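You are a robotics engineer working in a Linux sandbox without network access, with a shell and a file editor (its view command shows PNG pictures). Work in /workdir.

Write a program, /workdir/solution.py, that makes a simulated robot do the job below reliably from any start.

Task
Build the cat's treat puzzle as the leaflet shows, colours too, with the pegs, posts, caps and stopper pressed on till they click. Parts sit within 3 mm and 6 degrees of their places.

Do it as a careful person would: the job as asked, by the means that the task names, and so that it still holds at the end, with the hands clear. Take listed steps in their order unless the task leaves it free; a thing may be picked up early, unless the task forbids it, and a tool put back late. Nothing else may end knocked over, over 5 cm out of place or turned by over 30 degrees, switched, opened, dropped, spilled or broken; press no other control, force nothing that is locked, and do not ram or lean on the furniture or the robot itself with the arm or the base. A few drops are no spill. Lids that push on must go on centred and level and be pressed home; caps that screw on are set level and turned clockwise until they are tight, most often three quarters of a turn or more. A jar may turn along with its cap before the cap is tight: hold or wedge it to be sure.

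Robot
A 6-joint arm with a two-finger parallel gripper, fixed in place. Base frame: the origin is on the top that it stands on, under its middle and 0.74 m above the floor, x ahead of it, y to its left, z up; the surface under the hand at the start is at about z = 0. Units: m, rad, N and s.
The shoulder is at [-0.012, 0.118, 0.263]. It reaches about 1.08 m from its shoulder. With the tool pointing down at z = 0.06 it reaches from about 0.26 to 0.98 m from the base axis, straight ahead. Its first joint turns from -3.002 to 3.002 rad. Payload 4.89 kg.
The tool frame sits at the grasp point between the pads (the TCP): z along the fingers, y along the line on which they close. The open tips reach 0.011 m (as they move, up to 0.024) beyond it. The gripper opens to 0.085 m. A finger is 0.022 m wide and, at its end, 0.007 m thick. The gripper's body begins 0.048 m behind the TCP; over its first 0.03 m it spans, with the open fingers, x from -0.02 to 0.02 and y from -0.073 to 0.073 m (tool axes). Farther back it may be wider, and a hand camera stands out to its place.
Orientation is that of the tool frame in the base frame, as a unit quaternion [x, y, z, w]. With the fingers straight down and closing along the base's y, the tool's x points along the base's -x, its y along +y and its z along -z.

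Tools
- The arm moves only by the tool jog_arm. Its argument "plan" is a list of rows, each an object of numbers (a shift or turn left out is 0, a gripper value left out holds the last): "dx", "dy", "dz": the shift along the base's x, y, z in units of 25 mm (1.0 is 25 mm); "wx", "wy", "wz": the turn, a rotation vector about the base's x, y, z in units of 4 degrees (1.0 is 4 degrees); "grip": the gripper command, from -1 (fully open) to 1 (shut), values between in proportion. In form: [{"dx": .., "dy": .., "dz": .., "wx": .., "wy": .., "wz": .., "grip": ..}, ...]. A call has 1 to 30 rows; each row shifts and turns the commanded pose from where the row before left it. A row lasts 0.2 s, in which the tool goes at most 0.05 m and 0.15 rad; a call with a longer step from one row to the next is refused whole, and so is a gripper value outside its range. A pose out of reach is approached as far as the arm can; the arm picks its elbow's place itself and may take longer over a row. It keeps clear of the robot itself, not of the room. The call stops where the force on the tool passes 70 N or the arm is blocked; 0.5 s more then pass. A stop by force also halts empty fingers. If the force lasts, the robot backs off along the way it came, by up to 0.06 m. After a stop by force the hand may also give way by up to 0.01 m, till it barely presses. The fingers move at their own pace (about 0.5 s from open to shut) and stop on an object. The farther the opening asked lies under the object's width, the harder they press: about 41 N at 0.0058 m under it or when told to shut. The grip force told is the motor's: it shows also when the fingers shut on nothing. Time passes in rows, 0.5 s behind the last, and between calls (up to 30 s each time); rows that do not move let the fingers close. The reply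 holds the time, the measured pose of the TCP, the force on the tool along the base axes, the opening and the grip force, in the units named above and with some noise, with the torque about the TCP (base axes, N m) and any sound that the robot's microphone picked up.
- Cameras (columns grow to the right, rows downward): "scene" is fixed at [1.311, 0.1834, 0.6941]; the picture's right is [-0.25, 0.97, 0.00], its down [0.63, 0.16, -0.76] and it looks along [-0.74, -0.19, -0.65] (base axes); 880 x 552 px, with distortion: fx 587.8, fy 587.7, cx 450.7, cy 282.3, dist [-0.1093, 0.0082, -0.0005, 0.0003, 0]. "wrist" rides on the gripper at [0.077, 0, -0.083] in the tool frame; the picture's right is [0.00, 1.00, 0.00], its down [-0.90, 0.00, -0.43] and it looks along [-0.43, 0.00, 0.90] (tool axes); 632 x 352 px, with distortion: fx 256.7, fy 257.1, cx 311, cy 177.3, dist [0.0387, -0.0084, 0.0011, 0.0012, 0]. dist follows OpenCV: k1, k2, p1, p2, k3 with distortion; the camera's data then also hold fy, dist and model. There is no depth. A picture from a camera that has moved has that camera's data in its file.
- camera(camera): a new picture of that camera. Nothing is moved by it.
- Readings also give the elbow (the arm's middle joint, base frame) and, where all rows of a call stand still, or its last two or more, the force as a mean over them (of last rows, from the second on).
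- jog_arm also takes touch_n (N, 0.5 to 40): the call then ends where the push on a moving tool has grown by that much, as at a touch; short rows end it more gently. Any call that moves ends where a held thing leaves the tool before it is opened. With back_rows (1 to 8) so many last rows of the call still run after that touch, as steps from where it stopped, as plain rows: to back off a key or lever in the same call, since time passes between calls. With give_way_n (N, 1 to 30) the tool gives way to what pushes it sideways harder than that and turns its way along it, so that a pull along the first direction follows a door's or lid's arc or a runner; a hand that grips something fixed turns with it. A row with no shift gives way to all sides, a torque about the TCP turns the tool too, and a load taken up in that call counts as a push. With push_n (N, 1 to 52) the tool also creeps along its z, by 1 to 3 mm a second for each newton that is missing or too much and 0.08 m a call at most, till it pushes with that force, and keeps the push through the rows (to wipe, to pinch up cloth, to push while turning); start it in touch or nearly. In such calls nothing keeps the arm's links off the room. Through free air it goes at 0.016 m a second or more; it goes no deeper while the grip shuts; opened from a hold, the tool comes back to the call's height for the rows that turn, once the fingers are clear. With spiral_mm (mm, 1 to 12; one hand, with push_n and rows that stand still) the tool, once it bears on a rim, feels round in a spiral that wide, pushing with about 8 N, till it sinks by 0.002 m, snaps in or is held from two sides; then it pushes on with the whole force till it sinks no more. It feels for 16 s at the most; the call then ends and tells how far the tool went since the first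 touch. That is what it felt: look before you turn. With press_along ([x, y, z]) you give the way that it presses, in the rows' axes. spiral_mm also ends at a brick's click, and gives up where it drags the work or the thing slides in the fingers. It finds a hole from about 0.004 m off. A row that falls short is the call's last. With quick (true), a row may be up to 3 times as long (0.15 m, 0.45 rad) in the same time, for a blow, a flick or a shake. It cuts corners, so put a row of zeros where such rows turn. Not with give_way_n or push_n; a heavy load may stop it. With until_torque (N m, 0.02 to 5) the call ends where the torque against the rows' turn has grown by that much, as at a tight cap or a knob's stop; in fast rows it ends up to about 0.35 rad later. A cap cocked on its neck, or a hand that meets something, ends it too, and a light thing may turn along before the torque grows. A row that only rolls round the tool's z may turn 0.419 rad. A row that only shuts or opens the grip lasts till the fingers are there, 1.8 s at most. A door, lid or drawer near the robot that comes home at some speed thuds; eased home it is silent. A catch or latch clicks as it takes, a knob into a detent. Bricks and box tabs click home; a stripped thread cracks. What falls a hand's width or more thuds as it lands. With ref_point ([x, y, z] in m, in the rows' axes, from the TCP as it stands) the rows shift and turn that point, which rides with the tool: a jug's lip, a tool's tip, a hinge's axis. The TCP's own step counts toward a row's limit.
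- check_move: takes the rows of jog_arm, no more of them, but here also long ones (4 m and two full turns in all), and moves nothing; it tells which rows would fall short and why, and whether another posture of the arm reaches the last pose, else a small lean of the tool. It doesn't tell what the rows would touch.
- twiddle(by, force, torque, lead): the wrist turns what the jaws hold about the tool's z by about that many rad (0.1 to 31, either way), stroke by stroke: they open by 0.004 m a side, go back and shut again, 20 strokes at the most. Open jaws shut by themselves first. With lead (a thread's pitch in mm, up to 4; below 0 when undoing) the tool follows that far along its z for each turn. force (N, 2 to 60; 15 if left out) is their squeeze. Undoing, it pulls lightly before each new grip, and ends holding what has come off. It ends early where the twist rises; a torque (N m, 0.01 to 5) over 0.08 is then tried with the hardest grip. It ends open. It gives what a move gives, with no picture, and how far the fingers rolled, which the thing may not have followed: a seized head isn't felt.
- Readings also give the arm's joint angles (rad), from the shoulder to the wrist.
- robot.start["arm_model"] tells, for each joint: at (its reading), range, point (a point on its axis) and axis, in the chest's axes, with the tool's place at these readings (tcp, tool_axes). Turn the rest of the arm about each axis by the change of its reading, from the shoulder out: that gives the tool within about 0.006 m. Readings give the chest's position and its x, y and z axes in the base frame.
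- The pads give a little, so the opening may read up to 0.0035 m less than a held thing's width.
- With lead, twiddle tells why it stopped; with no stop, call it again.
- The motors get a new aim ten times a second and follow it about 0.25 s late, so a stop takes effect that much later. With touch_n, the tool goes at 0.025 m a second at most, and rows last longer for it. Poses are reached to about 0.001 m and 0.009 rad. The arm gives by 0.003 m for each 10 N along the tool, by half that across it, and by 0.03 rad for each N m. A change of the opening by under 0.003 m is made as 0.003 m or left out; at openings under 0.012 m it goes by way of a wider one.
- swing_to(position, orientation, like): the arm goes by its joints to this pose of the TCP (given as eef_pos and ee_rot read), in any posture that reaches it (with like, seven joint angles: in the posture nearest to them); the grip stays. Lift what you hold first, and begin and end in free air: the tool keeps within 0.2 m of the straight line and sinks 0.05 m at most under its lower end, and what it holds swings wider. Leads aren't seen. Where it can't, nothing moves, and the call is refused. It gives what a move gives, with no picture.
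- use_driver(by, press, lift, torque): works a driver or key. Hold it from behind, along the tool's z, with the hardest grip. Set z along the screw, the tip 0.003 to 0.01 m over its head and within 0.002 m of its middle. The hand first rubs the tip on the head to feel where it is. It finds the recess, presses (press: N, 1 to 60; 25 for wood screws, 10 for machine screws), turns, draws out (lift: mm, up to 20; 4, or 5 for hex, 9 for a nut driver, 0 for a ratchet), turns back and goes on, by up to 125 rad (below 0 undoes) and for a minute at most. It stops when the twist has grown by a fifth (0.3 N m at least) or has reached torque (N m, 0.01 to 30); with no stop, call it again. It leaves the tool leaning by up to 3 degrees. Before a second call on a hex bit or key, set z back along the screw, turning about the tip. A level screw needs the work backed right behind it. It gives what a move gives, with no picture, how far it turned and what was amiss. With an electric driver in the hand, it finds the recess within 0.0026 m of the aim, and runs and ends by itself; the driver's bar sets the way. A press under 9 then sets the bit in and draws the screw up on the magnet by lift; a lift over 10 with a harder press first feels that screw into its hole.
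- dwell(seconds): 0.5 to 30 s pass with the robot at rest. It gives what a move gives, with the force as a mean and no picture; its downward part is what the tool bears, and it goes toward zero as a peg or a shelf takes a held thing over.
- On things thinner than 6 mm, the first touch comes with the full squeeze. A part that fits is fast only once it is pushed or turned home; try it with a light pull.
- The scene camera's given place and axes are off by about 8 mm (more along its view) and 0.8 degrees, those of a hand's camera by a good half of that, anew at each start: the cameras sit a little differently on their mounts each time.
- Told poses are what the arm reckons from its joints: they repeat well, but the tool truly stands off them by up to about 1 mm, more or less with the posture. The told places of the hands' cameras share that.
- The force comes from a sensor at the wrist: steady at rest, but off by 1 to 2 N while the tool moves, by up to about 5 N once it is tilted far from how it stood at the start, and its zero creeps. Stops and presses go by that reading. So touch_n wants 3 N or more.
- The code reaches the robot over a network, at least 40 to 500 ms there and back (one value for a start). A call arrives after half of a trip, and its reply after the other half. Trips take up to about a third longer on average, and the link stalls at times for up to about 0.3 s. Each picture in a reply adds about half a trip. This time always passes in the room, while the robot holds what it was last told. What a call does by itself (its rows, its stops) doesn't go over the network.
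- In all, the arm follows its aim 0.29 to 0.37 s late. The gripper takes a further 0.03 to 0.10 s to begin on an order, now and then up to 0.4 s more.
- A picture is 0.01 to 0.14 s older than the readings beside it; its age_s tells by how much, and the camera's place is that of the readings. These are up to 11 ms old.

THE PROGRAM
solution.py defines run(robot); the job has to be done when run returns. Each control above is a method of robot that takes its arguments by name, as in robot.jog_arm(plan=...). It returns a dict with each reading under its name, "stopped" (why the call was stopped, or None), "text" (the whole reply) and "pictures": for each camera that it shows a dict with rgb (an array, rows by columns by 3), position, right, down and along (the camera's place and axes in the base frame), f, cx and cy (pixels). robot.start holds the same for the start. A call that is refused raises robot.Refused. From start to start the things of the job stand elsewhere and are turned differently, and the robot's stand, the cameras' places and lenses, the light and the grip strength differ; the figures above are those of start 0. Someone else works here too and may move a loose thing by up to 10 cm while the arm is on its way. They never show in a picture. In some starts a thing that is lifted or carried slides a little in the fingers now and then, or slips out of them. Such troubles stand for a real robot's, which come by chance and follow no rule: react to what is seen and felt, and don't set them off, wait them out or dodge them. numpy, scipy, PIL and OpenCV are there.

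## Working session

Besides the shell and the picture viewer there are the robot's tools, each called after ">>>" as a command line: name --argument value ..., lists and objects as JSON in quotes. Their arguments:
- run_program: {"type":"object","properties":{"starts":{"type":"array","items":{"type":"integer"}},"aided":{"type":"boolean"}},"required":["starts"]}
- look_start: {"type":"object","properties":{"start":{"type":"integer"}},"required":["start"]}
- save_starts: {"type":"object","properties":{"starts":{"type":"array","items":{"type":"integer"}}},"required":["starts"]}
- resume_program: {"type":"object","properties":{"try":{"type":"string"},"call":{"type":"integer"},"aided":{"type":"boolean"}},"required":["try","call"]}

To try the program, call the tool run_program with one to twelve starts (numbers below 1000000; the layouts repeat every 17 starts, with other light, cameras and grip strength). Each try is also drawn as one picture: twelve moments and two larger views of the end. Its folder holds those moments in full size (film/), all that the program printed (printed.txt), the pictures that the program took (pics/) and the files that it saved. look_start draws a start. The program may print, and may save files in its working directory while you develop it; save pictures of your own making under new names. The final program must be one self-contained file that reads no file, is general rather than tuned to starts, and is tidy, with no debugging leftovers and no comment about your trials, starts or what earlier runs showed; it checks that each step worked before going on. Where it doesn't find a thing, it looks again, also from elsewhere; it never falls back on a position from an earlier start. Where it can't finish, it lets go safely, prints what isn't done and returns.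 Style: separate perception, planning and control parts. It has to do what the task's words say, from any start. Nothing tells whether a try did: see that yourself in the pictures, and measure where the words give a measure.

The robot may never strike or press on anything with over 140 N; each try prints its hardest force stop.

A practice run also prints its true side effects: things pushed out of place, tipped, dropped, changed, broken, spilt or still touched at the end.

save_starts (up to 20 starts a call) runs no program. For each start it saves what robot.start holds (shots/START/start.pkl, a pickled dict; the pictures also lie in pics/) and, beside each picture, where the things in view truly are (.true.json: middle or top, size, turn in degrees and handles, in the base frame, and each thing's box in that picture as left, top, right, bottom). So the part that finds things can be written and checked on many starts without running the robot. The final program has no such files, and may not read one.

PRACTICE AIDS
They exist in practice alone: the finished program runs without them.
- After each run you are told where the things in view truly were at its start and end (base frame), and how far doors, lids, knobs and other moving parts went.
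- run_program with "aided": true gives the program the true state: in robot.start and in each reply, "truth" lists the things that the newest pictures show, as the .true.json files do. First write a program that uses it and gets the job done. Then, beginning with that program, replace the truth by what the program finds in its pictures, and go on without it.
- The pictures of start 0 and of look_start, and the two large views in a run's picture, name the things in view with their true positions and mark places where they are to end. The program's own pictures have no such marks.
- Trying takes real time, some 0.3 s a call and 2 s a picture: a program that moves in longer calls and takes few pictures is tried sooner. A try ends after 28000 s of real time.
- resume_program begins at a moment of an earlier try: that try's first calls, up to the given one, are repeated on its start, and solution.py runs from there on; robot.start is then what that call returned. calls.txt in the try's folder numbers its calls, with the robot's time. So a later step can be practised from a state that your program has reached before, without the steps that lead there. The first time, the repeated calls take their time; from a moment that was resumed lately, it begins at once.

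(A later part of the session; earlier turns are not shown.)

```bash
cd /workdir && cat src/20_vision.py
```

```text
# ======================================================================================
# Perception: pictures, and fitting models to them
# ======================================================================================

EDGE_BINS = 12
UNSEEN = 0.3                    # the evidence granted to a model point that a picture cannot show


def ramp(value, zero, one):
    return np.clip((value - zero) / (one - zero), 0, 1)


def sample(image, uv, interpolation=cv2.INTER_LINEAR, outside=0):
    """Image values at pixel positions given as a (rows, columns, 2) array."""
    return cv2.remap(image, np.asarray(uv, np.float32), None, interpolation, borderValue=outside)


class Camera:
    """What is known of one camera beyond its told data: how it truly sits, and its colour cast."""

    def __init__(self):
        self.mount = np.eye(4)
        self.gains = np.ones(3, np.float32)
        self.calibrated = False


class View:
    """An undistorted picture with the pose of its camera, and for the wrist camera that of the hand."""

    def __init__(self, picture, camera, tool=None, opening=None):
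        self.camera, self.tool, self.opening = camera, tool, opening
        self.K = np.array([[picture["f"], 0, picture["cx"]], [0, picture.get("fy", picture["f"]), picture["cy"]], [0, 0, 1]])
        rgb = np.ascontiguousarray(picture["rgb"][..., :3])
        self.height, self.width = rgb.shape[:2]
        lens = np.asarray(picture.get("dist", np.zeros(5)), float)
        u, v = cv2.initUndistortRectifyMap(self.K, lens, None, self.K, (self.width, self.height), cv2.CV_32FC1)
        self.rgb = cv2.remap(rgb, u, v, cv2.INTER_CUBIC, borderMode=cv2.BORDER_REPLICATE)
        self.framed = ((u > 2) & (v > 2) & (u < self.width - 3) & (v < self.height - 3)).astype(np.uint8)
        axes = np.c_[picture["right"], picture["down"], picture["along"]]
        self.told = pose(picture["position"], Rotation.from_matrix(axes).as_matrix())
        self.explained = np.zeros((2, self.height, self.width), np.uint8)
        self.cache = {}

    def cached(self, key, make):
        if key not in self.cache:
            self.cache[key] = make()
        return self.cache[key]

    @property
    def pose(self):
        return self.told @ self.camera.mount

    @property
    def eye(self):
        return self.pose[:3, 3]

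    def project(self, points):
        h = to_local(self.pose, points) @ self.K.T
        return h[..., :2] / np.maximum(h[..., 2:], 1e-3)

    def rays(self, uv):
        return unit(np.c_[uv, np.ones(len(uv))] @ np.linalg.inv(self.K).T @ self.pose[:3, :3].T)

    def shows(self, points):
        """Whether points fall in the picture and beside the hand."""
        return sample(self.open_area, self.project(points)[None], cv2.INTER_NEAREST)[0] > 0

    @property
    def open_area(self):
        def make():
            mask = self.framed.copy()
            if self.tool is not None:
                margin = (0.7 if self.camera.calibrated else 9) * MM
                for low, high in hand_boxes(self.opening)[:13]:
                    points = np.maximum(corners(low - margin, high + margin), (-1, -1, -0.08))
                    hull = cv2.convexHull(np.clip(self.project(apply(self.tool, points)), -4e3, 4e3).astype(np.int32))
                    cv2.fillConvexPoly(mask, hull, 0)
            return mask
        return self.cached("open", make)

    def unhidden(self, points, others):
        """Whether points are seen past the hand and past other things."""
        seen = sample(self.framed, self.project(points)[None], cv2.INTER_NEAREST)[0] > 0
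        if self.tool is not None and self.camera.calibrated:
            boxes = hand_boxes(self.opening)[:13, :, None]
            margin = np.array([1.0, -0.3, 1.0]) * MM
            seen &= ~box_hides(to_local(self.tool, points), to_local(self.tool, self.eye),
                               boxes[:, 0] - margin, boxes[:, 1] + margin).any(axis=0)
        else:
            seen &= self.shows(points)
        eye = self.eye
        for other in others:
            ray, towards = unit(points[seen] - eye), other.centre - eye
            if (np.linalg.norm(np.cross(ray, towards), axis=1) < other.shape.radius).any():
                seen[seen] = ~other.hides(points[seen], eye)
        return seen

    @property
    def lab(self):
        """The picture in a colour space in which changes of hue count more than shading."""
        def make():
            smooth = cv2.GaussianBlur(self.rgb.astype(np.float32) / 255, (0, 0), 0.6)
            return cv2.cvtColor(smooth, cv2.COLOR_RGB2Lab) * np.float32([1, 1.3, 1.3])
        return self.cached("lab", make)

    @property
    def hsv(self):
        """Hue, saturation and brightness relative to the whole picture, without the camera's cast."""
        def make():
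            smooth = cv2.GaussianBlur(self.rgb.astype(np.float32) / 255, (0, 0), 0.8) * self.camera.gains
            hsv = cv2.cvtColor(smooth, cv2.COLOR_RGB2HSV)
            hsv[..., 2] /= np.median(hsv[..., 2][self.open_area > 0]) + 0.02
            return hsv
        return self.cached("hsv", make)

    def colour(self, name):
        """How much each pixel looks like a named colour, from 0 to 1."""
        return self.cached(name, lambda: colour_likeness(name, self.hsv).astype(np.float32))

    def hue(self, name):
        """How near each pixel's hue is to a named colour's, however pale or dark it is printed."""
        return ramp(np.abs((self.hsv[..., 0] - np.mean(COLOURS[name][0]) + 180) % 360 - 180), 50, 10)

    def disregard(self, bodies, lines):
        """Takes what known things cover (sets of points) and the lines that they draw (poses of slabs) out of searches."""
        self.explained = np.zeros((2, self.height, self.width), np.uint8)
        for points in bodies:
            points = points[to_local(self.pose, points)[:, 2] > 0.02]
            if len(points) > 2:
                cv2.fillConvexPoly(self.explained[0], cv2.convexHull(np.clip(self.project(points), -4e3, 4e3).astype(np.int32)), 1)
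        self.explained[0] = cv2.dilate(self.explained[0], np.ones((5, 5), np.uint8))
        for slab in lines:
            points, tangents, _ = slab.shape.visible_edges(to_local(slab.pose, self.eye))
            ends = apply(slab.pose, points[:, None] + tangents[:, None] * [[-4 * MM], [4 * MM]])
            ends = ends[to_local(self.pose, ends)[..., 2].min(axis=1) > 0.02]
            cv2.polylines(self.explained[1], list(np.round(self.project(ends)).astype(np.int32)), False, 1, 3)
        self.cache = {key: value for key, value in self.cache.items() if not isinstance(key, tuple)}

    @property
    def searched(self):
        return (self.open_area > 0) & (self.explained[0] == 0)

    def tint(self, name):
        """The likeness to a colour, neutral where something else is in the way."""
        return self.cached(("tint", name), lambda: np.where(self.searched, self.colour(name), np.float32(UNSEEN)))

    def _edges(self):
        """The direction of the colour gradient, and the pixels on faint and on strong edges that are not explained."""
        def make():
            lab = cv2.GaussianBlur(self.lab, (0, 0), 0.7)
            gx, gy = (cv2.Sobel(lab, cv2.CV_32F, a, 1 - a) / 8 for a in (1, 0))
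            xx, yy, xy = (gx * gx).sum(axis=2), (gy * gy).sum(axis=2), (gx * gy).sum(axis=2)
            angle = 0.5 * np.arctan2(2 * xy, xx - yy)
            strength = np.sqrt(xx + yy) / (lab[..., 0] + 20) * 1e4
            dx, dy = ((strength * f(angle)).astype(np.int16) for f in (np.cos, np.sin))
            return angle, [cv2.Canny(dx, dy, t * 0.6, t, L2gradient=True) > 0 for t in (170, 450)]
        angle, levels = self.cached("edges", make)
        return angle, [level & self.searched & (self.explained[1] == 0) for level in levels]

    def edge_maps(self, blur):
        """For each edge direction, how near each pixel is to such an edge; the maps are stacked downward."""
        def make():
            (angle, levels), maps = self._edges(), []
            falling = (np.exp(-(np.arange(256) / 8 / blur) ** 2 / 2) * 127).astype(np.uint8)
            for k in range(EDGE_BINS):
                alike = np.cos(2 * (angle - k * np.pi / EDGE_BINS)) > np.cos(2 * 15 * DEG)
                near = [cv2.distanceTransform((~(level & alike)).astype(np.uint8), cv2.DIST_L2, 3) for level in levels]
                evidence = sum(cv2.LUT(cv2.convertScaleAbs(d, alpha=8), falling) for d in near)
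                maps.append(np.where(self.searched, evidence, np.uint8(UNSEEN * 255)))
            return np.vstack(maps)
        return self.cached(("maps", blur), make)

    @property
    def activity(self):
        """Whether edges of differing directions that nothing explains are near each pixel."""
        def make():
            angle, levels = self._edges()
            total, a, b = (cv2.blur((levels[0] * f).astype(np.float32), (41, 41)) for f in (1, np.cos(2 * angle), np.sin(2 * angle)))
            return np.where(self.searched, ramp((total - np.hypot(a, b)) * 41 ** 2, 5, 25), UNSEEN).astype(np.float32)
        return self.cached(("activity",), make)


# name: (hue range in degrees, saturation range, range of brightness relative to the picture)
COLOURS = {
    "red": ((348, 372), (0.3, 1), (0.4, 9)),
    "orange": ((17, 32), (0.66, 1), (0.7, 9)),
    "yellow": ((45, 60), (0.33, 1), (0.7, 9)),
    "green": ((85, 126), (0.26, 1), (0.3, 9)),
    "teal": ((168, 196), (0.36, 1), (0.25, 9)),
    "blue": ((208, 232), (0.28, 1), (0.3, 9)),
    "purple": ((255, 320), (0.18, 1), (0.3, 9)),
    "wood": ((10, 48), (0.12, 0.85), (0.3, 9)),
    "paper": (None, (0, 0.25), (0.9, 9)),
    "white": (None, (0, 0.22), (0.8, 9)),
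    "black": (None, (0, 0.35), (0, 0.7)),
}


def colour_likeness(name, hsv):
    hues, saturations, values = COLOURS[name]
    likeness = np.ones(hsv.shape[:-1], np.float32)
    if hues:
        likeness *= ramp(np.abs((hsv[..., 0] - np.mean(hues) + 180) % 360 - 180) - np.ptp(hues) / 2, 4, 0)
    for channel, (low, high), soft in ((1, saturations, 0.08), (2, values, 0.15)):
        likeness *= ramp(hsv[..., channel], low - soft, low) * ramp(hsv[..., channel], high + soft, high)
    return likeness


def projected(view, T, points, tangents):
    """Edge points of a model: in the base frame, in the picture, and their normals there."""
    points = apply(T, points)
    uv = view.project(points)
    along = unit(view.project(points + tangents @ T[:3, :3].T * 1e-4) - uv)
    return points, uv, np.c_[along[:, 1], -along[:, 0]]


@functools.lru_cache(maxsize=None)
def sketch(shape, direction):
    """Up to 64 of a model's edge points as they show from a direction (a tuple of whole numbers)."""
    points, tangents, weight = shape.visible_edges(shape.centre + max(0.25, 3 * shape.radius) * unit(direction))
    keep = np.unique(np.linspace(0, len(points) - 1, min(64, len(points))).astype(int))
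    return points[keep], tangents[keep], (weight[keep] / weight[keep].sum()).astype(np.float32)


def sweep(shape, poses, shifts, views, blur):
    """Scores every pose at every shift (in the base frame) by the edges and the colour that the views show."""
    total = np.zeros((len(poses), len(shifts)), np.float32)
    for view in views:
        maps, eye, onto = view.edge_maps(blur), view.eye, view.K @ view.pose[:3, :3].T
        moves = (shifts @ onto.T).astype(np.float32).T.copy()

        def pixels(points):
            h = ((points - eye) @ onto.T).astype(np.float32)
            nearness = 1 / np.maximum(h[:, 2:] + moves[2], np.float32(1e-3))
            return (h[:, :1] + moves[0]) * nearness, (h[:, 1:2] + moves[1]) * nearness

        for row, T in zip(total, poses):
            points, tangents, weight = sketch(shape, tuple(np.round(7 * unit(to_local(T, eye) - shape.centre)).astype(int)))
            if len(points) < 5:
                row += UNSEEN
                continue
            points, _, normal = projected(view, T, points, tangents)
            bins = np.round(np.arctan2(normal[:, 1], normal[:, 0]) / np.pi * EDGE_BINS) % EDGE_BINS
            u, v = pixels(points)
            v = np.clip(v, 0, view.height - 1) + (bins[:, None] * view.height).astype(np.float32)
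            score = weight @ cv2.remap(maps, u, v, cv2.INTER_NEAREST, borderValue=UNSEEN * 255) / 255
            if shape.colour:
                tint = cv2.remap(view.tint(shape.colour), *pixels(apply(T, shape.core)), cv2.INTER_NEAREST, borderValue=UNSEEN)
                score = 0.6 * score + 0.4 * tint.mean(axis=0)
            row += score
    return total / len(views)


@dataclass
class Matches:
    """Model edge points in one view, each with the nearest edge that the picture has along its normal."""
    view: View
    points: np.ndarray          # in the model's frame
    normal: np.ndarray
    target: np.ndarray
    weight: np.ndarray
    strength: np.ndarray        # 0 where no edge was found, 1 for a clear one

    def residuals(self, T):
        """Distances in pixels, and their gradients with respect to the points' places in the base frame."""
        camera, K = self.view.pose, self.view.K
        world = apply(T, self.points)
        local = to_local(camera, world)
        scaled = self.normal * (K[0, 0], K[1, 1]) / local[:, 2:]
        gradient = np.c_[scaled, -(scaled * local[:, :2]).sum(axis=1) / local[:, 2]] @ camera[:3, :3].T
        return ((self.view.project(world) - self.target) * self.normal).sum(axis=1), gradient, world


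def match_edges(view, shape, T, reach, others):
    points, tangents, weight = shape.visible_edges(to_local(T, view.eye))
    points, uv, normal = projected(view, T, points, tangents)
    seen = view.unhidden(points, others) if len(points) else np.zeros(0, bool)
    if seen.sum() < 4:
        return None
    points, uv, normal, weight = points[seen], uv[seen], normal[seen], weight[seen]
    steps = np.arange(-reach - 1, reach + 1.01, 0.5)
    line = uv[:, None] + steps[:, None] * normal[:, None]
    beside = np.c_[-normal[:, 1], normal[:, 0]][:, None] * 0.8
    profile = (sample(view.lab, line + beside, cv2.INTER_CUBIC) + sample(view.lab, line - beside, cv2.INTER_CUBIC)) / 2
    change = np.linalg.norm(profile[:, 2:] - profile[:, :-2], axis=2)
    steps, middle = steps[2:-2], change[:, 1:-1]
    contrast = middle / (profile[:, 2:-2, 0] + 20) * ((middle >= change[:, :-2]) & (middle >= change[:, 2:]))
    best = (np.sqrt(np.minimum(contrast, 0.2)) * np.exp(-(steps / reach) ** 2 / 2)).argmax(axis=1)
    rows = np.arange(len(best))
    a, b, c = (change[rows, best + k] for k in range(3))
    offset = steps[best] + 0.25 * np.clip((a - c) / np.minimum(a - 2 * b + c, -1e-6), -2, 2)
    return Matches(view, to_local(T, points), normal, uv + offset[:, None] * normal, weight,
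                   ramp(contrast[rows, best], 0.015, 0.06))


def nudged(T, step, pivot):
    """The pose shifted by step[:3] and turned by step[3:] about a point of its own."""
    R = rot(step[3:]) @ T[:3, :3]
    return pose(apply(T, pivot) + step[:3] - R @ pivot, R)


def stiffness(shift, turn, axes=np.eye(3)):
    """Prior information on a pose from the spreads (mm, degrees) of its shifts and turns along given axes."""
    information = np.zeros((6, 6))
    information[:3, :3] = axes @ np.diag(1 / (np.array(shift, float) * MM) ** 2) @ axes.T
    information[3:, 3:] = axes @ np.diag(1 / (np.array(turn, float) * DEG) ** 2) @ axes.T
    return information


LOOSE = stiffness((10, 10, 10), (20, 20, 20))
LEVEL = stiffness((20, 20, 0.3), (0.1, 0.1, 20))
FIXED = stiffness((0.05, 0.05, 0.05), (0.01, 0.01, 0.01))


def fit(shape, start, views, prior=LOOSE, others=(), reaches=(4, 3, 2, 1.5)):
    """Pulls a model onto the edges in the views; gives a Thing scored by how much of it they confirm."""
    T = start
    for reach in reaches:
        found = [m for m in (match_edges(view, shape, T, reach, others) for view in views) if m]
        for _ in range(3):
            offset = np.r_[apply(T, shape.centre) - apply(start, shape.centre), rotvec(T[:3, :3] @ start[:3, :3].T)]
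            normal_matrix, pull = prior.copy(), prior @ offset
            for m in found:
                residual, gradient, world = m.residuals(T)
                J = np.c_[gradient, np.cross(world - apply(T, shape.centre), gradient)]
                weight = m.weight * m.strength / (1 + (residual / (0.3 * reach)) ** 2)
                normal_matrix += J.T @ (J * weight[:, None])
                pull += J.T @ (weight * residual)
            T = nudged(T, -np.linalg.solve(normal_matrix, pull), shape.centre)
    return judged(shape, T, views, others)


def judged(shape, T, views, others=()):
    """A Thing scored by the share of its edges and colour that the views bear out."""
    edge_sum, edge_weight, tints = 0.0, 12.0, []
    for view in views:
        m = match_edges(view, shape, T, 2, others)
        if m:
            edge_sum += (m.weight * m.strength * np.exp(-m.residuals(T)[0] ** 2 / (2 * 0.8 ** 2))).sum()
            edge_weight += m.weight.sum()
        if m and shape.colour:
            core = apply(T, shape.core)
            seen = view.unhidden(core, [o for o in others if isinstance(o.shape, PartShape)]) & view.shows(core)
            tints += list(sample(view.colour(shape.colour), view.project(core)[None])[0][seen])
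    tint = ramp(np.sum(tints) / (len(tints) + 2), 0, 0.6) if shape.colour else 1.0
    score = edge_sum / edge_weight * (0.3 + 0.7 * tint)
    return Thing(shape, T, float(score), float((score - 0.3) * edge_weight), float(edge_weight))


def calibrate(camera, views, board, board_prior=stiffness((30, 30, 1), (0.2, 0.2, 20)),
              mount_prior=stiffness((6, 6, 6), (1, 1, 1))):
    """Finds how a camera truly sits, together with the board's pose, from views of the board."""
    T = board
    prior = np.zeros((12, 12))
    prior[:6, :6], prior[6:, 6:] = board_prior, mount_prior
    for reach in (12, 10, 8, 6, 4, 3, 2, 1.5, 1.5)[3 if camera.calibrated else 0:]:
        found = [m for m in (match_edges(view, BOARD, T, reach, ()) for view in views) if m]
        for _ in range(3):
            offset = np.r_[T[:3, 3] - board[:3, 3], rotvec(T[:3, :3] @ board[:3, :3].T),
                           camera.mount[:3, 3], rotvec(camera.mount[:3, :3])]
            normal_matrix, pull = prior.copy(), prior @ offset
            for m in found:
                residual, gradient, world = m.residuals(T)
                inner, local = gradient @ m.view.pose[:3, :3], to_local(m.view.pose, world)
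                J = np.c_[gradient, np.cross(world - T[:3, 3], gradient), -inner, -np.cross(local, inner)]
                weight = m.strength / (1 + (residual / (0.3 * reach)) ** 2)
                normal_matrix += J.T @ (J * weight[:, None])
                pull += J.T @ (weight * residual)
            step = -np.linalg.solve(normal_matrix, pull)
            T = nudged(T, step[:6], np.zeros(3))
            camera.mount = camera.mount @ pose(step[6:9], rot(step[9:]))
    camera.calibrated = True
    for view in views:
        view.cache.clear()
    return judged(BOARD, T, views)


def peaks(scores, poses, shifts, count, apart):
    """The best poses of a sweep that differ from each other by a distance or by a large turn."""
    chosen = []
    for flat in np.argsort(-scores, axis=None)[:60 * count]:
        i, j = np.unravel_index(flat, scores.shape)
        T = shifted(poses[i], shifts[j])
        if all(gap(T, other)[0] > apart or gap(T, other)[1] > 25 * DEG for _, other in chosen):
            chosen.append((scores[i, j], T))
            if len(chosen) == count:
                break
    return chosen


def find_slab(shape, views, centre, half, yaws=np.arange(0, 360, 4) * DEG, others=(), count=10):
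    """Searches a square of the table for the board, a tray or the leaflet; gives the fits, best first."""
    poses = [flat_pose(centre[0], centre[1], 0, yaw) for yaw in yaws]
    shifts = square_grid(half, 0.009)
    for other in others:
        shifts = shifts[np.linalg.norm(shifts[:, :2] + centre[:2] - other.centre[:2], axis=1) > (0.11 if shape is LEAFLET else 0.19)]
    prior = LEVEL if views[0].camera.calibrated else stiffness((30, 30, 6), (0.7, 0.7, 20))
    fits = []
    for _, rough in peaks(sweep(shape, poses, shifts, views, 5.0), poses, shifts, count, 0.03):
        turned, near = [rough @ flat_pose(0, 0, 0, turn * DEG) for turn in range(-5, 6)], square_grid(0.024, 0.003)
        _, T = peaks(sweep(shape, turned, near, views, 2.0), turned, near, 1, 0)[0]
        fits.append(fit(shape, T, views, prior, others, (5, 4, 3, 2, 2)))
    return sorted(fits, key=lambda thing: -thing.score)
```

```bash
cd /workdir && cat src/30_finding.py
```

```text
# ======================================================================================
# Perception: the leaflet, and finding the parts
# ======================================================================================

def balance_white(camera, views, leaflet):
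    """Takes the camera's colour cast from the leaflet's paper."""
    points = apply(leaflet.pose @ LEAFLET.frame, square_grid(0.14, 0.01) * (1.4, 1, 1))
    pixels = np.concatenate([sample(v.rgb, v.project(points)[None])[0][v.shows(points)] for v in views]).astype(float)
    pixels = pixels[pixels.max(axis=1) < 250]
    if len(pixels) > 100:
        paper = pixels[pixels.sum(axis=1) >= np.percentile(pixels.sum(axis=1), 60)]
        camera.gains = np.clip(np.median(paper.mean(axis=1, keepdims=True) / paper, axis=0), 0.8, 1.25).astype(np.float32)
        for view in views:
            view.cache.clear()


def plan_pose(leaflet):
    return leaflet.pose @ LEAFLET.frame @ pose(np.r_[PLAN_CENTRE, 3] * MM)


def read_plan(view, leaflet):
    """The colours that the leaflet's plan shows at the wells and at the peg holes; None if they are not clear."""
    guess = plan_pose(leaflet)
    shifts = square_grid(0.03, 0.002) @ guess[:3, :3].T
    prior = stiffness((10, 10, 3), (1, 2, 1), guess[:3, :3])
    fits = [fit(PLAN, T, [view], prior) for _, T in peaks(sweep(PLAN, [guess], shifts, [view], 2.0), [guess], shifts, 4, 0.005)]
    plan = max(fits, key=lambda thing: thing.score)

    def colours_at(places, radius, colours):
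        patches = [apply(plan.pose, square_grid(radius, radius / 2) + np.r_[place, 0] * PLAN_SCALE * MM) for place in places]
        likeness = np.array([[sample(view.hue(c), view.project(p)[None])[0].mean() * view.shows(p).all() for c in colours]
                             for p in patches])
        return [colours[k] for k in likeness.argmax(axis=1)], likeness.max(axis=1).min()

    (covers, cover_clarity), (pegs, peg_clarity) = colours_at(WELLS, 4 * MM, list(COVERS)), colours_at(PEG_HOLES, MM, list(PEGS))
    counts_agree = sorted(covers) == sorted(COVERS) and all(pegs.count(c) == KIT[shape] for c, shape in PEGS.items())
    return (covers, pegs) if plan.score > 0.5 and counts_agree and min(cover_clarity, peg_clarity) > 0.15 else None


TILE, STEP = 0.08, 0.004
SURE, LIKELY, LOST = 0.55, 0.36, 0.3        # scores at which a part is taken at once, taken at all, given up
SUNK = {POST: 14 * MM, FENCE: 12 * MM, STOPPER: 7 * MM, **dict.fromkeys(PEGS.values(), 12 * MM)}   # in a tray's holes


@functools.lru_cache(maxsize=None)
def attitudes(shape, stage):
    """Poses of a part with its middle over the origin and its lowest point at z = 0: upright, lying or any other."""
    tilts = ((0,), (90, 180), (25, 50, 70, 135) if shape.is_round else (25, 55, 135))[stage]
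    rolls = (0,) if shape.is_round or stage == 0 else (0, 90) if stage == 1 else (0, 45, 90, 135)
    count = 2 * int(np.ceil(np.pi * shape.radius / 0.008))
    poses = []
    for tilt, roll in itertools.product(tilts, rolls):
        for k in range(count if tilt % 180 else 0 if roll else 1 if shape.is_round else count // 2):
            R = rot(Z * 2 * np.pi * k / count) @ rot(Y * tilt * DEG) @ rot(Z * roll * DEG)
            poses.append(pose(np.r_[-(R @ shape.centre)[:2], -shape.lowest(R)], R))
    return poses


def overlap(a, b):
    """Whether two parts take up the same room."""
    if np.linalg.norm(a.centre - b.centre) > a.shape.radius + b.shape.radius:
        return False
    return any((one.distance(apply(other.pose, other.shape.skin)) < -1.2 * MM).mean() > 0.06 for one, other in ((a, b), (b, a))) \
        or np.linalg.norm(a.centre - b.centre) < 0.012


def views_of(point, views, count=5):
    """The nearest views that show a point."""
    showing = [v for v in views if v.shows(point[None])[0]]
    return sorted(showing, key=lambda v: np.linalg.norm(v.eye - point))[:count]


class Table:
    """What is known to be on the table."""

    def __init__(self):
        self.board = self.leaflet = None
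        self.trays, self.loose = [], []
        self.seated = {}                    # place -> the part's pose on the board

    @property
    def slabs(self):
        return [t for t in (self.board, self.leaflet, *self.trays) if t]

    @property
    def parts(self):
        return self.loose + [Thing(place.shape, self.board.pose @ T) for place, T in self.seated.items()]

    def besides(self, part):
        """What may hide a part."""
        return [t for t in self.parts + self.slabs if t is not part]

    def missing(self, shape):
        return KIT[shape] - sum(t.shape is shape for t in self.parts)

    def ground(self, points):
        """Height of the table, tray or board under each point."""
        height = np.zeros(len(points))
        for slab in (self.board, *self.trays):
            inside = (np.abs(to_local(slab.pose, points)[:, :2]) < slab.shape.high[:2]).all(axis=1)
            height[inside] = slab.pose[2, 3] + slab.shape.high[2]
        return height

    def refined(self, shape, T, views, others, reaches=(6, 4, 3, 2, 1.5)):
        """A part fitted to the views; one that stands upright is set exactly so."""
        part = fit(shape, T, views, LOOSE, others, reaches)
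        if part.tilt < 6 * DEG:
            level = pose(rotation=swing(part.pose[:3, 2], Z) @ part.pose[:3, :3])
            level[:3, 3] = part.centre - shape.centre
            upright = fit(shape, level, views, stiffness((10, 10, 3), (0.05, 0.05, 20)), others, (2, 1.5))
            if upright.score > part.score - 0.04:
                part = upright
        return part

    def rests(self, part):
        """Whether a part is borne by something, or stands in a hole."""
        skin = apply(part.pose, part.shape.skin)
        above = (skin[:, 2] - self.ground(skin)).min()
        borne = above < 4 * MM or any(t.distance(skin).min() < 3 * MM for t in self.parts if t is not part)
        return borne and skin[:, 2].min() > -4 * MM and (self.leaflet.distance(skin) > -2 * MM).all()

    def _guesses(self, shape, stage, views, tiles):
        guesses = []
        for tile in tiles:
            near = views_of(tile + 0.03 * Z, views, 4)
            if len(near) < 2:
                continue
            shifts = square_grid(TILE / 2, STEP)
            shifts[:, 2] = self.ground(shifts + tile)
            pixels = [v.project(shifts + tile + np.array([0.005, 0.015, 0.03])[:, None, None] * Z) for v in near]
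            keep = np.mean([sample(v.activity, uv) for v, uv in zip(near, pixels)], axis=0).max(axis=0) > 0.5
            if shape.colour:
                tint = np.mean([sample(v.tint(shape.colour), uv) for v, uv in zip(near, pixels)], axis=0).max(axis=0)
                keep &= ndimage.maximum_filter(tint.reshape(round(np.sqrt(len(tint))), -1), 5).ravel() > 0.4
            shifts = shifts[keep]
            drops = ((0, SUNK.get(shape, 0)), (0,), (0, 9 * MM, 18 * MM))[stage]
            shifts = np.unique(np.concatenate([shifts - drop * Z for drop in drops]), axis=0)
            shifts = shifts[shifts[:, 2] > -2 * MM]
            if len(shifts):
                poses = [shifted(T, tile) for T in attitudes(shape, stage)]
                guesses += peaks(sweep(shape, poses, shifts, near, 2.5), poses, shifts, 2 + 2 * stage, 0.012)
        return sorted(guesses, key=lambda guess: -guess[0])

    def search(self, views, tiles, shapes=tuple(KIT)):
        """Looks for the missing parts of some kinds in squares of the table: upright first, then in any pose."""
        candidates = []
        for stage, least in ((0, SURE), (1, SURE), (2, LIKELY)):
            wanted, parts = [s for s in shapes if self.missing(s) > 0], self.parts
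            bodies = [apply(t.pose, t.shape.skin) for t in parts] + [apply(self.leaflet.pose, LEAFLET.surface)]
            for view in views if wanted else ():
                view.disregard(bodies + [corners(*box) for box in STAND], [self.board, *self.trays])
            for shape in wanted:
                guesses = (T for _, T in self._guesses(shape, stage, views, tiles)
                           if not any(overlap(Thing(shape, T), t) for t in parts))
                for T in itertools.islice(guesses, 3 * self.missing(shape) + 3 + 4 * stage):
                    candidates.append(self.refined(shape, T, views_of(apply(T, shape.centre), views), self.besides(None)))
            for part in sorted(candidates, key=lambda t: -t.evidence):
                if part.score > least and self.missing(part.shape) > 0 and self.rests(part) \
                        and not any(overlap(part, t) for t in self.parts):
                    self.loose.append(part)
            self.debug = candidates


def tiles_near(centres, reach):
    """The middles of the squares that come within a reach of any of some points."""
    middle = np.round(np.mean(centres, axis=0) / TILE) * TILE * (1, 1, 0)
    tiles = square_grid(np.ptp(centres, axis=0).max() + reach + 2 * TILE, TILE) + middle
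    return tiles[np.linalg.norm(tiles[:, None, :2] - np.array(centres)[:, :2], axis=2).min(axis=1) < reach + TILE / 2]
```

```bash
cd /workdir && cat src/40_motion.py src/60_control.py src/70_job.py
```

```text
# ======================================================================================
# Planning: the arm, clearances and paths
# ======================================================================================

DOWN = np.diag([-1.0, 1.0, -1.0])                   # fingers down, closing along the base's y
WIDE = 0.085
CAMERA_PLACE = np.array([0.077, 0.0, -0.0825])       # the wrist camera in the tool frame
CAMERA_AXES = rot(Y * -25.4 * DEG) @ np.c_[Y, -X, Z]
ROW_SHIFT, ROW_TURN = 0.045, 0.14
CRUISE = 0.12                                       # the hand travels over this height, above any loose part


class Arm:
    """Closed-form kinematics of the arm in its elbow-up posture, and its links as balls."""

    def __init__(self, model, chest):
        points, axes = np.array(model["point"]) + chest, np.array(model["axis"])
        self.shoulder = points[0]
        lateral = axes[1]
        in_plane = points - np.outer((points - self.shoulder) @ lateral, lateral)
        self.upper = np.linalg.norm(in_plane[3] - in_plane[1])
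        self.fore = np.linalg.norm(in_plane[4] - in_plane[3])
        self.offset = (points[6] - self.shoulder) @ lateral
        self.wrist = (points[6] - points[5]) @ -axes[5]
        self.hand = (np.array(model["tcp"]) + chest - points[5]) @ axes[6]
        self.range = np.array(model["range"])[[0, 1, 3, 4, 5, 6]] + (0.13, -0.13)

    def solve(self, poses):
        """For each tool pose: whether it is in reach, the joint angles, and the links' balls (x, y, z, radius)."""
        poses = np.asarray(poses)
        x, z = poses[:, :3, 0], poses[:, :3, 2]
        hub = poses[:, :3, 3] - self.hand * z - self.shoulder
        radius = np.hypot(hub[:, 0], hub[:, 1])
        pan = np.arctan2(hub[:, 1], hub[:, 0]) - np.arcsin(np.minimum(self.offset / radius, 1))
        out = np.c_[np.cos(pan), np.sin(pan), 0 * pan]
        side = np.cross(Z, out)
        link = unit(np.cross(z, side))
        knee = hub - self.wrist * link
        reach, height = (knee * out).sum(axis=1), knee[:, 2]
        cosine = (reach ** 2 + height ** 2 - self.upper ** 2 - self.fore ** 2) / (2 * self.upper * self.fore)
        elbow = np.arccos(np.clip(cosine, -1, 1))
        lift = np.arctan2(reach, height) - np.arctan2(self.fore * np.sin(elbow), self.upper + self.fore * np.cos(elbow))
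        pitch = lift + elbow - np.arctan2(-link[:, 2], (link * out).sum(axis=1))
        swivel = np.arccos(np.clip((z * side).sum(axis=1), -1, 1))
        roll = np.arctan2(-(x * np.cross(z, link)).sum(axis=1), -(x * link).sum(axis=1))
        joints = np.c_[pan, lift, elbow, pitch, swivel, roll]
        fine = ((joints > self.range[:, 0]) & (joints < self.range[:, 1])).all(axis=1)
        fine &= (radius > self.offset + 0.03) & (np.abs(np.cos(swivel)) < 0.94)
        bend = self.upper * (np.sin(lift)[:, None] * out + np.cos(lift)[:, None] * Z)
        links = [(0.138 * side, 0.138 * side + bend, 0.058, 12), (bend + 0.007 * side, knee - 0.127 * side, 0.05, 10),
                 (knee - 0.16 * side, knee, 0.046, 5), (knee - 0.025 * link, hub, 0.046, 4),
                 (hub - 0.025 * z, hub + 0.08 * z, 0.046, 4)]
        balls = [np.c_[self.shoulder + a + t * (b - a), np.full(len(poses), r)]
                 for a, b, r, count in links for t in np.linspace(0, 1, count)]
        return fine, joints, np.stack(balls, axis=1)


@functools.lru_cache(maxsize=None)
def hand_cloud(opening):
    """Points on the hand's edges and faces in the tool frame."""
    points = []
    for low, high in hand_boxes(opening):
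        counts = np.ceil((high - low) / (0.008 if high[2] > 0 else 0.016)).astype(int) + 1
        index = np.indices(counts).reshape(3, -1).T
        points.append((low + index / (counts - 1) * (high - low))[((index == 0) | (index == counts - 1)).any(axis=1)])
    return np.concatenate(points)


class Room:
    """The things on the table as obstacles to the arm."""

    def __init__(self, arm, things):
        self.arm = arm
        self.parts = [t for t in things if isinstance(t.shape, PartShape)]
        self.slabs = [t for t in things if isinstance(t.shape, SlabShape)]
        self.tall = [t for t in self.slabs if t.shape is LEAFLET]

    def arm_room(self, poses):
        """Least gap between the links and what stands tall, or the hand and the arm; -1 out of reach."""
        fine, _, balls = self.arm.solve(poses)
        room = (balls[..., 2] - balls[..., 3] - 0.07).min(axis=1)
        for thing in self.tall:
            room = np.minimum(room, (thing.distance(balls[:, 3:, :3]) - balls[:, 3:, 3]).min(axis=1))
        for low, high in STAND:
            room = np.minimum(room, (box_distance(balls[:, 22:, :3], low, high) - balls[:, 22:, 3]).min(axis=1))
        room = np.minimum(room, (np.linalg.norm(balls[..., :2] - POLE, axis=2) - balls[..., 3] - POLE_RADIUS).min(axis=1))
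        lens = (np.asarray(poses) @ np.r_[CAMERA_PLACE - 0.016 * Z, 1])[:, None, :3]
        outer = np.concatenate([balls[:, 27:], np.concatenate([lens, np.full((len(lens), 1, 1), 0.025)], axis=2)], axis=1)
        for inner, rest in ((balls[:, :12], outer), (balls[:, 12:22], outer[:, -2:])):
            between = np.linalg.norm(inner[:, :, None, :3] - rest[:, None, :, :3], axis=3)
            room = np.minimum(room, (between - inner[:, :, None, 3] - rest[:, None, :, 3]).min(axis=(1, 2)) + 0.01)
        return np.where(fine, room, -1.0)

    def hand_room(self, tool, opening, enough=0.03):
        """Least gaps between the hand and the parts, and between the hand and what they rest on or beside."""
        points = apply(tool, hand_cloud(round(opening, 3)))
        low = points[:, 2].min()
        ground = min([low, enough] + [t.distance(points).min() for t in (self.slabs if low < 0.025 + enough else self.tall)])
        if np.hypot(*tool[:2, 3]) < 0.5:
            ground = min([ground] + [box_distance(points, a, b).min() - 0.005 for a, b in STAND])
        boxes, room = hand_boxes(opening)[:, :, None], enough
        for part in self.parts if low < 0.125 + enough else ():
            if box_distance(to_local(tool, part.centre), boxes[:, 0], boxes[:, 1]).min() < part.shape.radius + room:
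                skin = apply(inverse(tool) @ part.pose, part.shape.skin)
                room = min(room, box_distance(skin, boxes[:, 0], boxes[:, 1]).min())
        return room, ground

    def load_room(self, load, enough=0.03):
        """Least gap between a carried part and everything else."""
        points = apply(load.pose, load.shape.skin)
        near = [t for t in self.parts if np.linalg.norm(t.centre - load.centre) < t.shape.radius + load.shape.radius + enough]
        return min([points[:, 2].min(), enough] + [t.distance(points).min() for t in self.slabs + near])

    def free_room(self, tool, opening, load=None):
        """Least gap around the hand and its load (a Thing given in the tool frame)."""
        room = min(self.hand_room(tool, opening))
        return min(room, self.load_room(Thing(load.shape, tool @ load.pose))) if load else room


def lean_and_yaw(R):
    """Splits a tool orientation into its lean from pointing down (a rotation vector) and its yaw."""
    lean = swing(-Z, R[:, 2])
    return rotvec(lean), yaw_of(lean.T @ R @ DOWN)


def tool_rotation(yaw, lean=(0, 0, 0)):
    return rot(lean) @ rot(Z * yaw) @ DOWN


def glide(start, goal, laps=0, pivot=None):
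    """Poses from start to goal, a row apart, straight or round a pivot; the yaw may go the long way round."""
    (lean0, yaw0), (lean1, yaw1) = lean_and_yaw(start[:3, :3]), lean_and_yaw(goal[:3, :3])
    turn = wrap(yaw1 - yaw0) + 2 * np.pi * laps
    t = np.linspace(0, 1, 241)[:, None]
    places = start[:3, 3] + t * (goal[:3, 3] - start[:3, 3])
    if pivot is not None:
        a, b = (np.log(complex(*(T[:2, 3] - pivot[:2]))) for T in (start, goal))
        arc = np.exp(a + t[:, 0] * (b - a))
        places[:, :2] = np.c_[arc.real, arc.imag] + pivot[:2]
    turns = Rotation.from_rotvec(lean0 + t * (lean1 - lean0)) * Rotation.from_rotvec((yaw0 + t * turn) * Z)
    effort = np.maximum(np.linalg.norm(np.diff(places, axis=0), axis=1) / ROW_SHIFT,
                        (turns[1:] * turns[:-1].inv()).magnitude() / ROW_TURN)
    count = int(np.ceil(effort.max() * len(effort) * 0.999))
    picks = np.round(np.arange(1, count + 1) * 240 / max(count, 1)).astype(int)
    return [pose(places[k], turns[k].as_matrix() @ DOWN) for k in picks]


def lowest_point(tool, opening, load=None):
    """Height of the lowest point of the hand and its load."""
    low = (hand_cloud(round(opening, 3)) @ tool[2, :3]).min() + tool[2, 3]
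    return min(low, apply(tool @ load.pose, load.shape.skin)[:, 2].min()) if load else low


def plan_path(room, start, goal, opening, load=None, margin=0.015):
    """Legs (lists of poses) of a clear way from start to goal: up, across over all parts, down; None if there is none."""
    ends = np.array([start, goal])
    arm_ends, hand_ends = room.arm_room(ends), [room.free_room(T, opening, load) for T in ends]
    if arm_ends[1] < 0 or hand_ends[1] < 0:
        return None

    def is_clear(leg, first):
        poses = np.array([first] + leg)
        away = np.array([[gap(T, end) for end in ends] for T in poses]) @ (0.4, 0.03)
        arm_need = np.minimum(0.012, (arm_ends - 0.003 + away / 8).min(axis=1))
        hand_need = np.minimum(margin, (np.array(hand_ends) - 0.002 + away / 8).min(axis=1))
        return (np.abs(np.diff(room.arm.solve(poses)[1], axis=0)).max(initial=0) < 0.6
                and (room.arm_room(poses) >= arm_need)[1:].all()
                and all(room.free_room(T, opening, load) >= need for T, need in zip(leg, hand_need[1:])))

    roll = room.arm.solve(ends)[1][:, [0, 5]] @ (1, -1)
    laps = round((roll[1] - roll[0] - wrap(lean_and_yaw(goal[:3, :3])[1] - lean_and_yaw(start[:3, :3])[1])) / (2 * np.pi))
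    lows = [lowest_point(T, opening, load) for T in ends]
    for level in CRUISE + np.array([0, 0.015, 0.04, 0.08, 0.12, 0.17, 0.22, 0.28]):
        a, b = (shifted(T, Z * max(level - low, 0)) for T, low in zip(ends, lows))
        rise, fall = glide(start, a), glide(b, goal)
        if is_clear(rise, start) and is_clear(fall, b):
            for pivot in (None, room.arm.shoulder):
                cross = glide(a, b, laps, pivot)
                if all(lowest_point(T, opening, load) > CRUISE - 0.005 for T in cross) and is_clear(cross, a):
                    return [leg for leg in (rise, cross, fall) if leg]
    return None


def travel(arm, start, goals):
    """A rough count of the rows from a pose to each of several."""
    joints = arm.solve(np.array([start, *goals]))[1]
    shift = np.linalg.norm(np.array(goals)[:, :3, 3] - start[:3, 3], axis=1)
    return np.maximum(shift / ROW_SHIFT, np.abs(joints[1:, 3:] - joints[0, 3:]).max(axis=1) / ROW_TURN)


def view_poses(room, start, eye, points, yaws=None):
    """Tool poses that put the wrist camera at or over a place and show the points beside the fingers, best first."""
    options, target = [], points.mean(axis=0)
    if yaws is None:
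        yaws = lean_and_yaw(start[:3, :3])[1] + np.arange(12) * 30 * DEG
    dodges = [rise * Z for rise in (0, 0.025, 0.05, 0.08, 0.12)] + [sign * 0.05 * a + 0.02 * Z for a in (X, Y) for sign in (1, -1)]
    for dodge, yaw, slack in itertools.product(dodges, yaws, (0.0, 0.2, 0.55)):
        place, R = eye + dodge, tool_rotation(yaw)
        aim, sight = R @ CAMERA_AXES @ unit((0, -0.17, 1)), target - place
        error = rotvec(swing(aim, sight))
        R = rot(unit(error) * max(np.linalg.norm(error) - slack, 0)) @ R
        seen = (points - place) @ R @ CAMERA_AXES
        u, v = (seen[:, :2] / np.maximum(seen[:, 2:], 1e-3)).T
        shown = (np.abs(u) < 1.05) & (v > -0.6) & (v < np.where(np.abs(u) < 0.27, 0.55, 0.09))
        cost = 12 * np.linalg.norm(dodge) + 6 * (1 - shown.mean()) + angle_between(R[:, 2], -Z)
        options.append((pose(place - R @ CAMERA_PLACE, R), cost))
    poses = np.array([T for T, _ in options])
    cost = np.array([c for _, c in options]) + 0.04 * travel(room.arm, start, poses)
    cost[room.arm_room(poses) < 0.015] = np.inf
    for k in np.argsort(cost):
        if np.isfinite(cost[k]) and lowest_point(poses[k], WIDE) > CRUISE and room.free_room(poses[k], WIDE) > 0.018:
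            yield poses[k]



# ======================================================================================
# Control: the arm, the fingers and the cameras
# ======================================================================================

STILL = {"dx": 0.0}


class Setback(Exception):
    """A step did not work and has to be planned anew."""


class Hand:
    """Moves the arm and the fingers, takes pictures, and keeps the newest readings."""

    def __init__(self, robot):
        self.robot = robot
        self.arm = Arm(robot.start["arm_model"], np.array(robot.start["chest position"]))
        self.wrist_camera, self.scene_camera = Camera(), Camera()
        self.mounts = []
        self.clicked = False
        self._note(robot.start)

    def _note(self, reply):
        self.reply = reply
        self.tool = pose(reply["eef_pos"], Rotation.from_quat(reply["ee_rot"]).as_matrix())
        self.opening = round(reply["width"], 4)
        self.force = np.array(reply.get("mean force") or reply["ft_force"])
        self.clicked = self.clicked or "snap" in str(reply.get("heard"))

    def _rows(self, legs):
        rows, last = [], self.tool
        for leg in legs:
            rows += [STILL] * (2 if rows else 0)
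            for T in leg:
                step = np.r_[(T[:3, 3] - last[:3, 3]) / 0.025, rotvec(T[:3, :3] @ last[:3, :3].T) / (4 * DEG)]
                rows.append(dict(zip(("dx", "dy", "dz", "wx", "wy", "wz"), step.tolist())))
                last = T
        return rows

    def _jog(self, rows, **options):
        """Runs rows; tells whether they all ran."""
        for first in range(0, len(rows), 30):
            try:
                self._note(self.robot.jog_arm(plan=rows[first:first + 30], **options))
            except self.robot.Refused as refusal:
                raise Setback(f"a move was refused ({refusal})") from None
            if self.reply["stopped"]:
                return False
        return True

    def follow(self, legs):
        """Runs through free air along legs of poses, pausing at the corners between them."""
        if not self._jog(self._rows(legs) + [STILL]):
            raise Setback(f"a move was stopped ({self.reply['stopped']})")
        if legs and gap(self.tool, legs[-1][-1])[0] > 0.03:
            raise Setback("a move fell short")

    def set_opening(self, opening):
        self._jog([{"grip": float(np.clip(1 - 2 * opening / WIDE, -1, 1))}])

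    def wrist_view(self):
        picture = self.robot.camera(camera="wrist")["pictures"]["wrist"]
        view = View(picture, self.wrist_camera, self.tool, self.opening)
        self.mounts.append(inverse(self.tool) @ view.told)
        return view

    def scene_view(self):
        return View(self.robot.camera(camera="scene")["pictures"]["scene"], self.scene_camera)


# ======================================================================================
# Control: the job
# ======================================================================================

HIGH = 0.40                     # a height of the TCP that clears everything on the table


class Job:
    def __init__(self, robot):
        self.hand = Hand(robot)
        self.board = self.leaflet = None
        self.trays = []

    def room(self):
        return Room(self.hand.arm, [t for t in (self.board, self.leaflet, *self.trays) if t])

    def go(self, goals):
        room = self.room()
        for goal in itertools.islice(goals, 12):
            legs = plan_path(room, self.hand.tool, goal, self.hand.opening)
            if legs is not None:
                self.hand.follow(legs)
                return goal
        raise Setback("there is no clear way for the arm")

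    def look(self, eye, points, yaws=None):
        self.go(view_poses(self.room(), self.hand.tool, eye, points, yaws))
        return self.hand.wrist_view()

    def looks(self, wishes):
        views = []
        for wish in wishes:
            try:
                views.append(self.look(*wish))
            except Setback as e:
                print("no view", e)
        return views

    def board_guesses(self):
        yaws = np.arange(0, 360, 4) * DEG
        for guess in find_slab(BOARD, [self.hand.scene_view()], (0.35, 0), 0.8, yaws, 0.009, count=12)[:3]:
            yield guess.pose[:3, 3]
        for bearing in np.array([0, -40, 40, -80, 80, -120, 120]) * DEG:
            yield 0.6 * np.array([np.cos(bearing), np.sin(bearing), 0])

    def find_board(self):
        for place in self.board_guesses():
            views = self.looks([(np.r_[place[:2], HIGH + 0.09], square_grid(0.15, 0.15) + place)])
            if views:
                best = find_slab(BOARD, views, place, 0.3, np.arange(0, 360, 4) * DEG, 0.008, 3.0)[0]
                print("board", best.score, best.pose[:3, 3], yaw_of(best.pose) / DEG)
                if best.score > 0.45:
                    return best, views[0]
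        raise Setback("the board was not found")

    def survey(self):
        hand = self.hand
        hand.follow([glide(hand.tool, shifted(hand.tool, Z * max(HIGH - hand.tool[2, 3], 0.01)))])
        self.board, first = self.find_board()
        top = apply(self.board.pose, BOARD.core)
        yaw, roll = lean_and_yaw(hand.tool[:3, :3])[1], hand.arm.solve([hand.tool])[1][0, 5]
        turns = yaw + np.sign(roll) * np.array([80, 160, 240]) * DEG
        views = [first] + self.looks([(self.board.centre + rot(Z * t) @ (-0.08, 0, HIGH + 0.05), top, [t]) for t in turns])
        self.board = calibrate(hand.wrist_camera, views, self.board.pose)
        print("calibrated", self.board.score, self.board.pose[:3, 3], hand.wrist_camera.mount[:3, 3] / MM)
        scene = hand.scene_view()
        calibrate(hand.scene_camera, [scene], self.board.pose, FIXED, stiffness((12, 12, 20), (1.2, 1.2, 1.2)))
        leaflets = find_slab(LEAFLET, views + [scene], self.board.centre, 0.45, np.arange(0, 360, 4) * DEG, others=[self.board])
        self.leaflet = leaflets[0]
        print("leaflet", np.array([t.score for t in leaflets]), to_local(self.board.pose, self.leaflet.pose[:3, 3]) / MM)
        for _ in range(2):
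            tray = find_slab(TRAY, views, self.board.centre, 0.5, np.arange(0, 180, 4) * DEG, 0.009, 3.0, self.room().slabs)[0]
            self.trays.append(tray)
            print("tray", round(tray.score, 2), to_local(self.board.pose, tray.pose[:3, 3]) / MM, round(yaw_of(inverse(self.board.pose) @ tray.pose) / DEG))
        face = self.leaflet.pose @ LEAFLET.frame
        plan = apply(face, square_grid(0.05, 0.05) + np.r_[PLAN_CENTRE * MM, 0])
        near = [(apply(self.board.pose, (x, y, z)), apply(self.board.pose, square_grid(0.06, 0.06) + (x * 0.6, 0, 0.02)), [t])
                for (x, y, z), t in zip(((-0.12, -0.03, 0.17), (0.0, -0.07, 0.22), (0.12, -0.03, 0.2)), turns[::-1] + 0.3 * np.sign(roll))]
        views += self.looks(near + [(plan.mean(axis=0) + 0.17 * unit(face[:3, 2] + 0.7 * Z), plan)])
        self.board = calibrate(hand.wrist_camera, views, self.board.pose)
        print("calibrated", self.board.score, self.board.pose[:3, 3], hand.wrist_camera.mount[:3, 3] / MM)
        for tray in sorted(self.trays, key=lambda t: np.linalg.norm(t.centre - hand.tool[:3, 3])):
            corners = np.array([(-1, -1, 0), (-1, 1, 0), (1, 1, 0), (1, -1, 0)])
            self.looks([(apply(tray.pose, c * (0.08, 0.11, 0) + 0.25 * Z), apply(tray.pose, square_grid(0.12, 0.06) + c * (0.03, 0.05, 0)))
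                        for c in corners])


def run(robot):
    Job(robot).survey()
```

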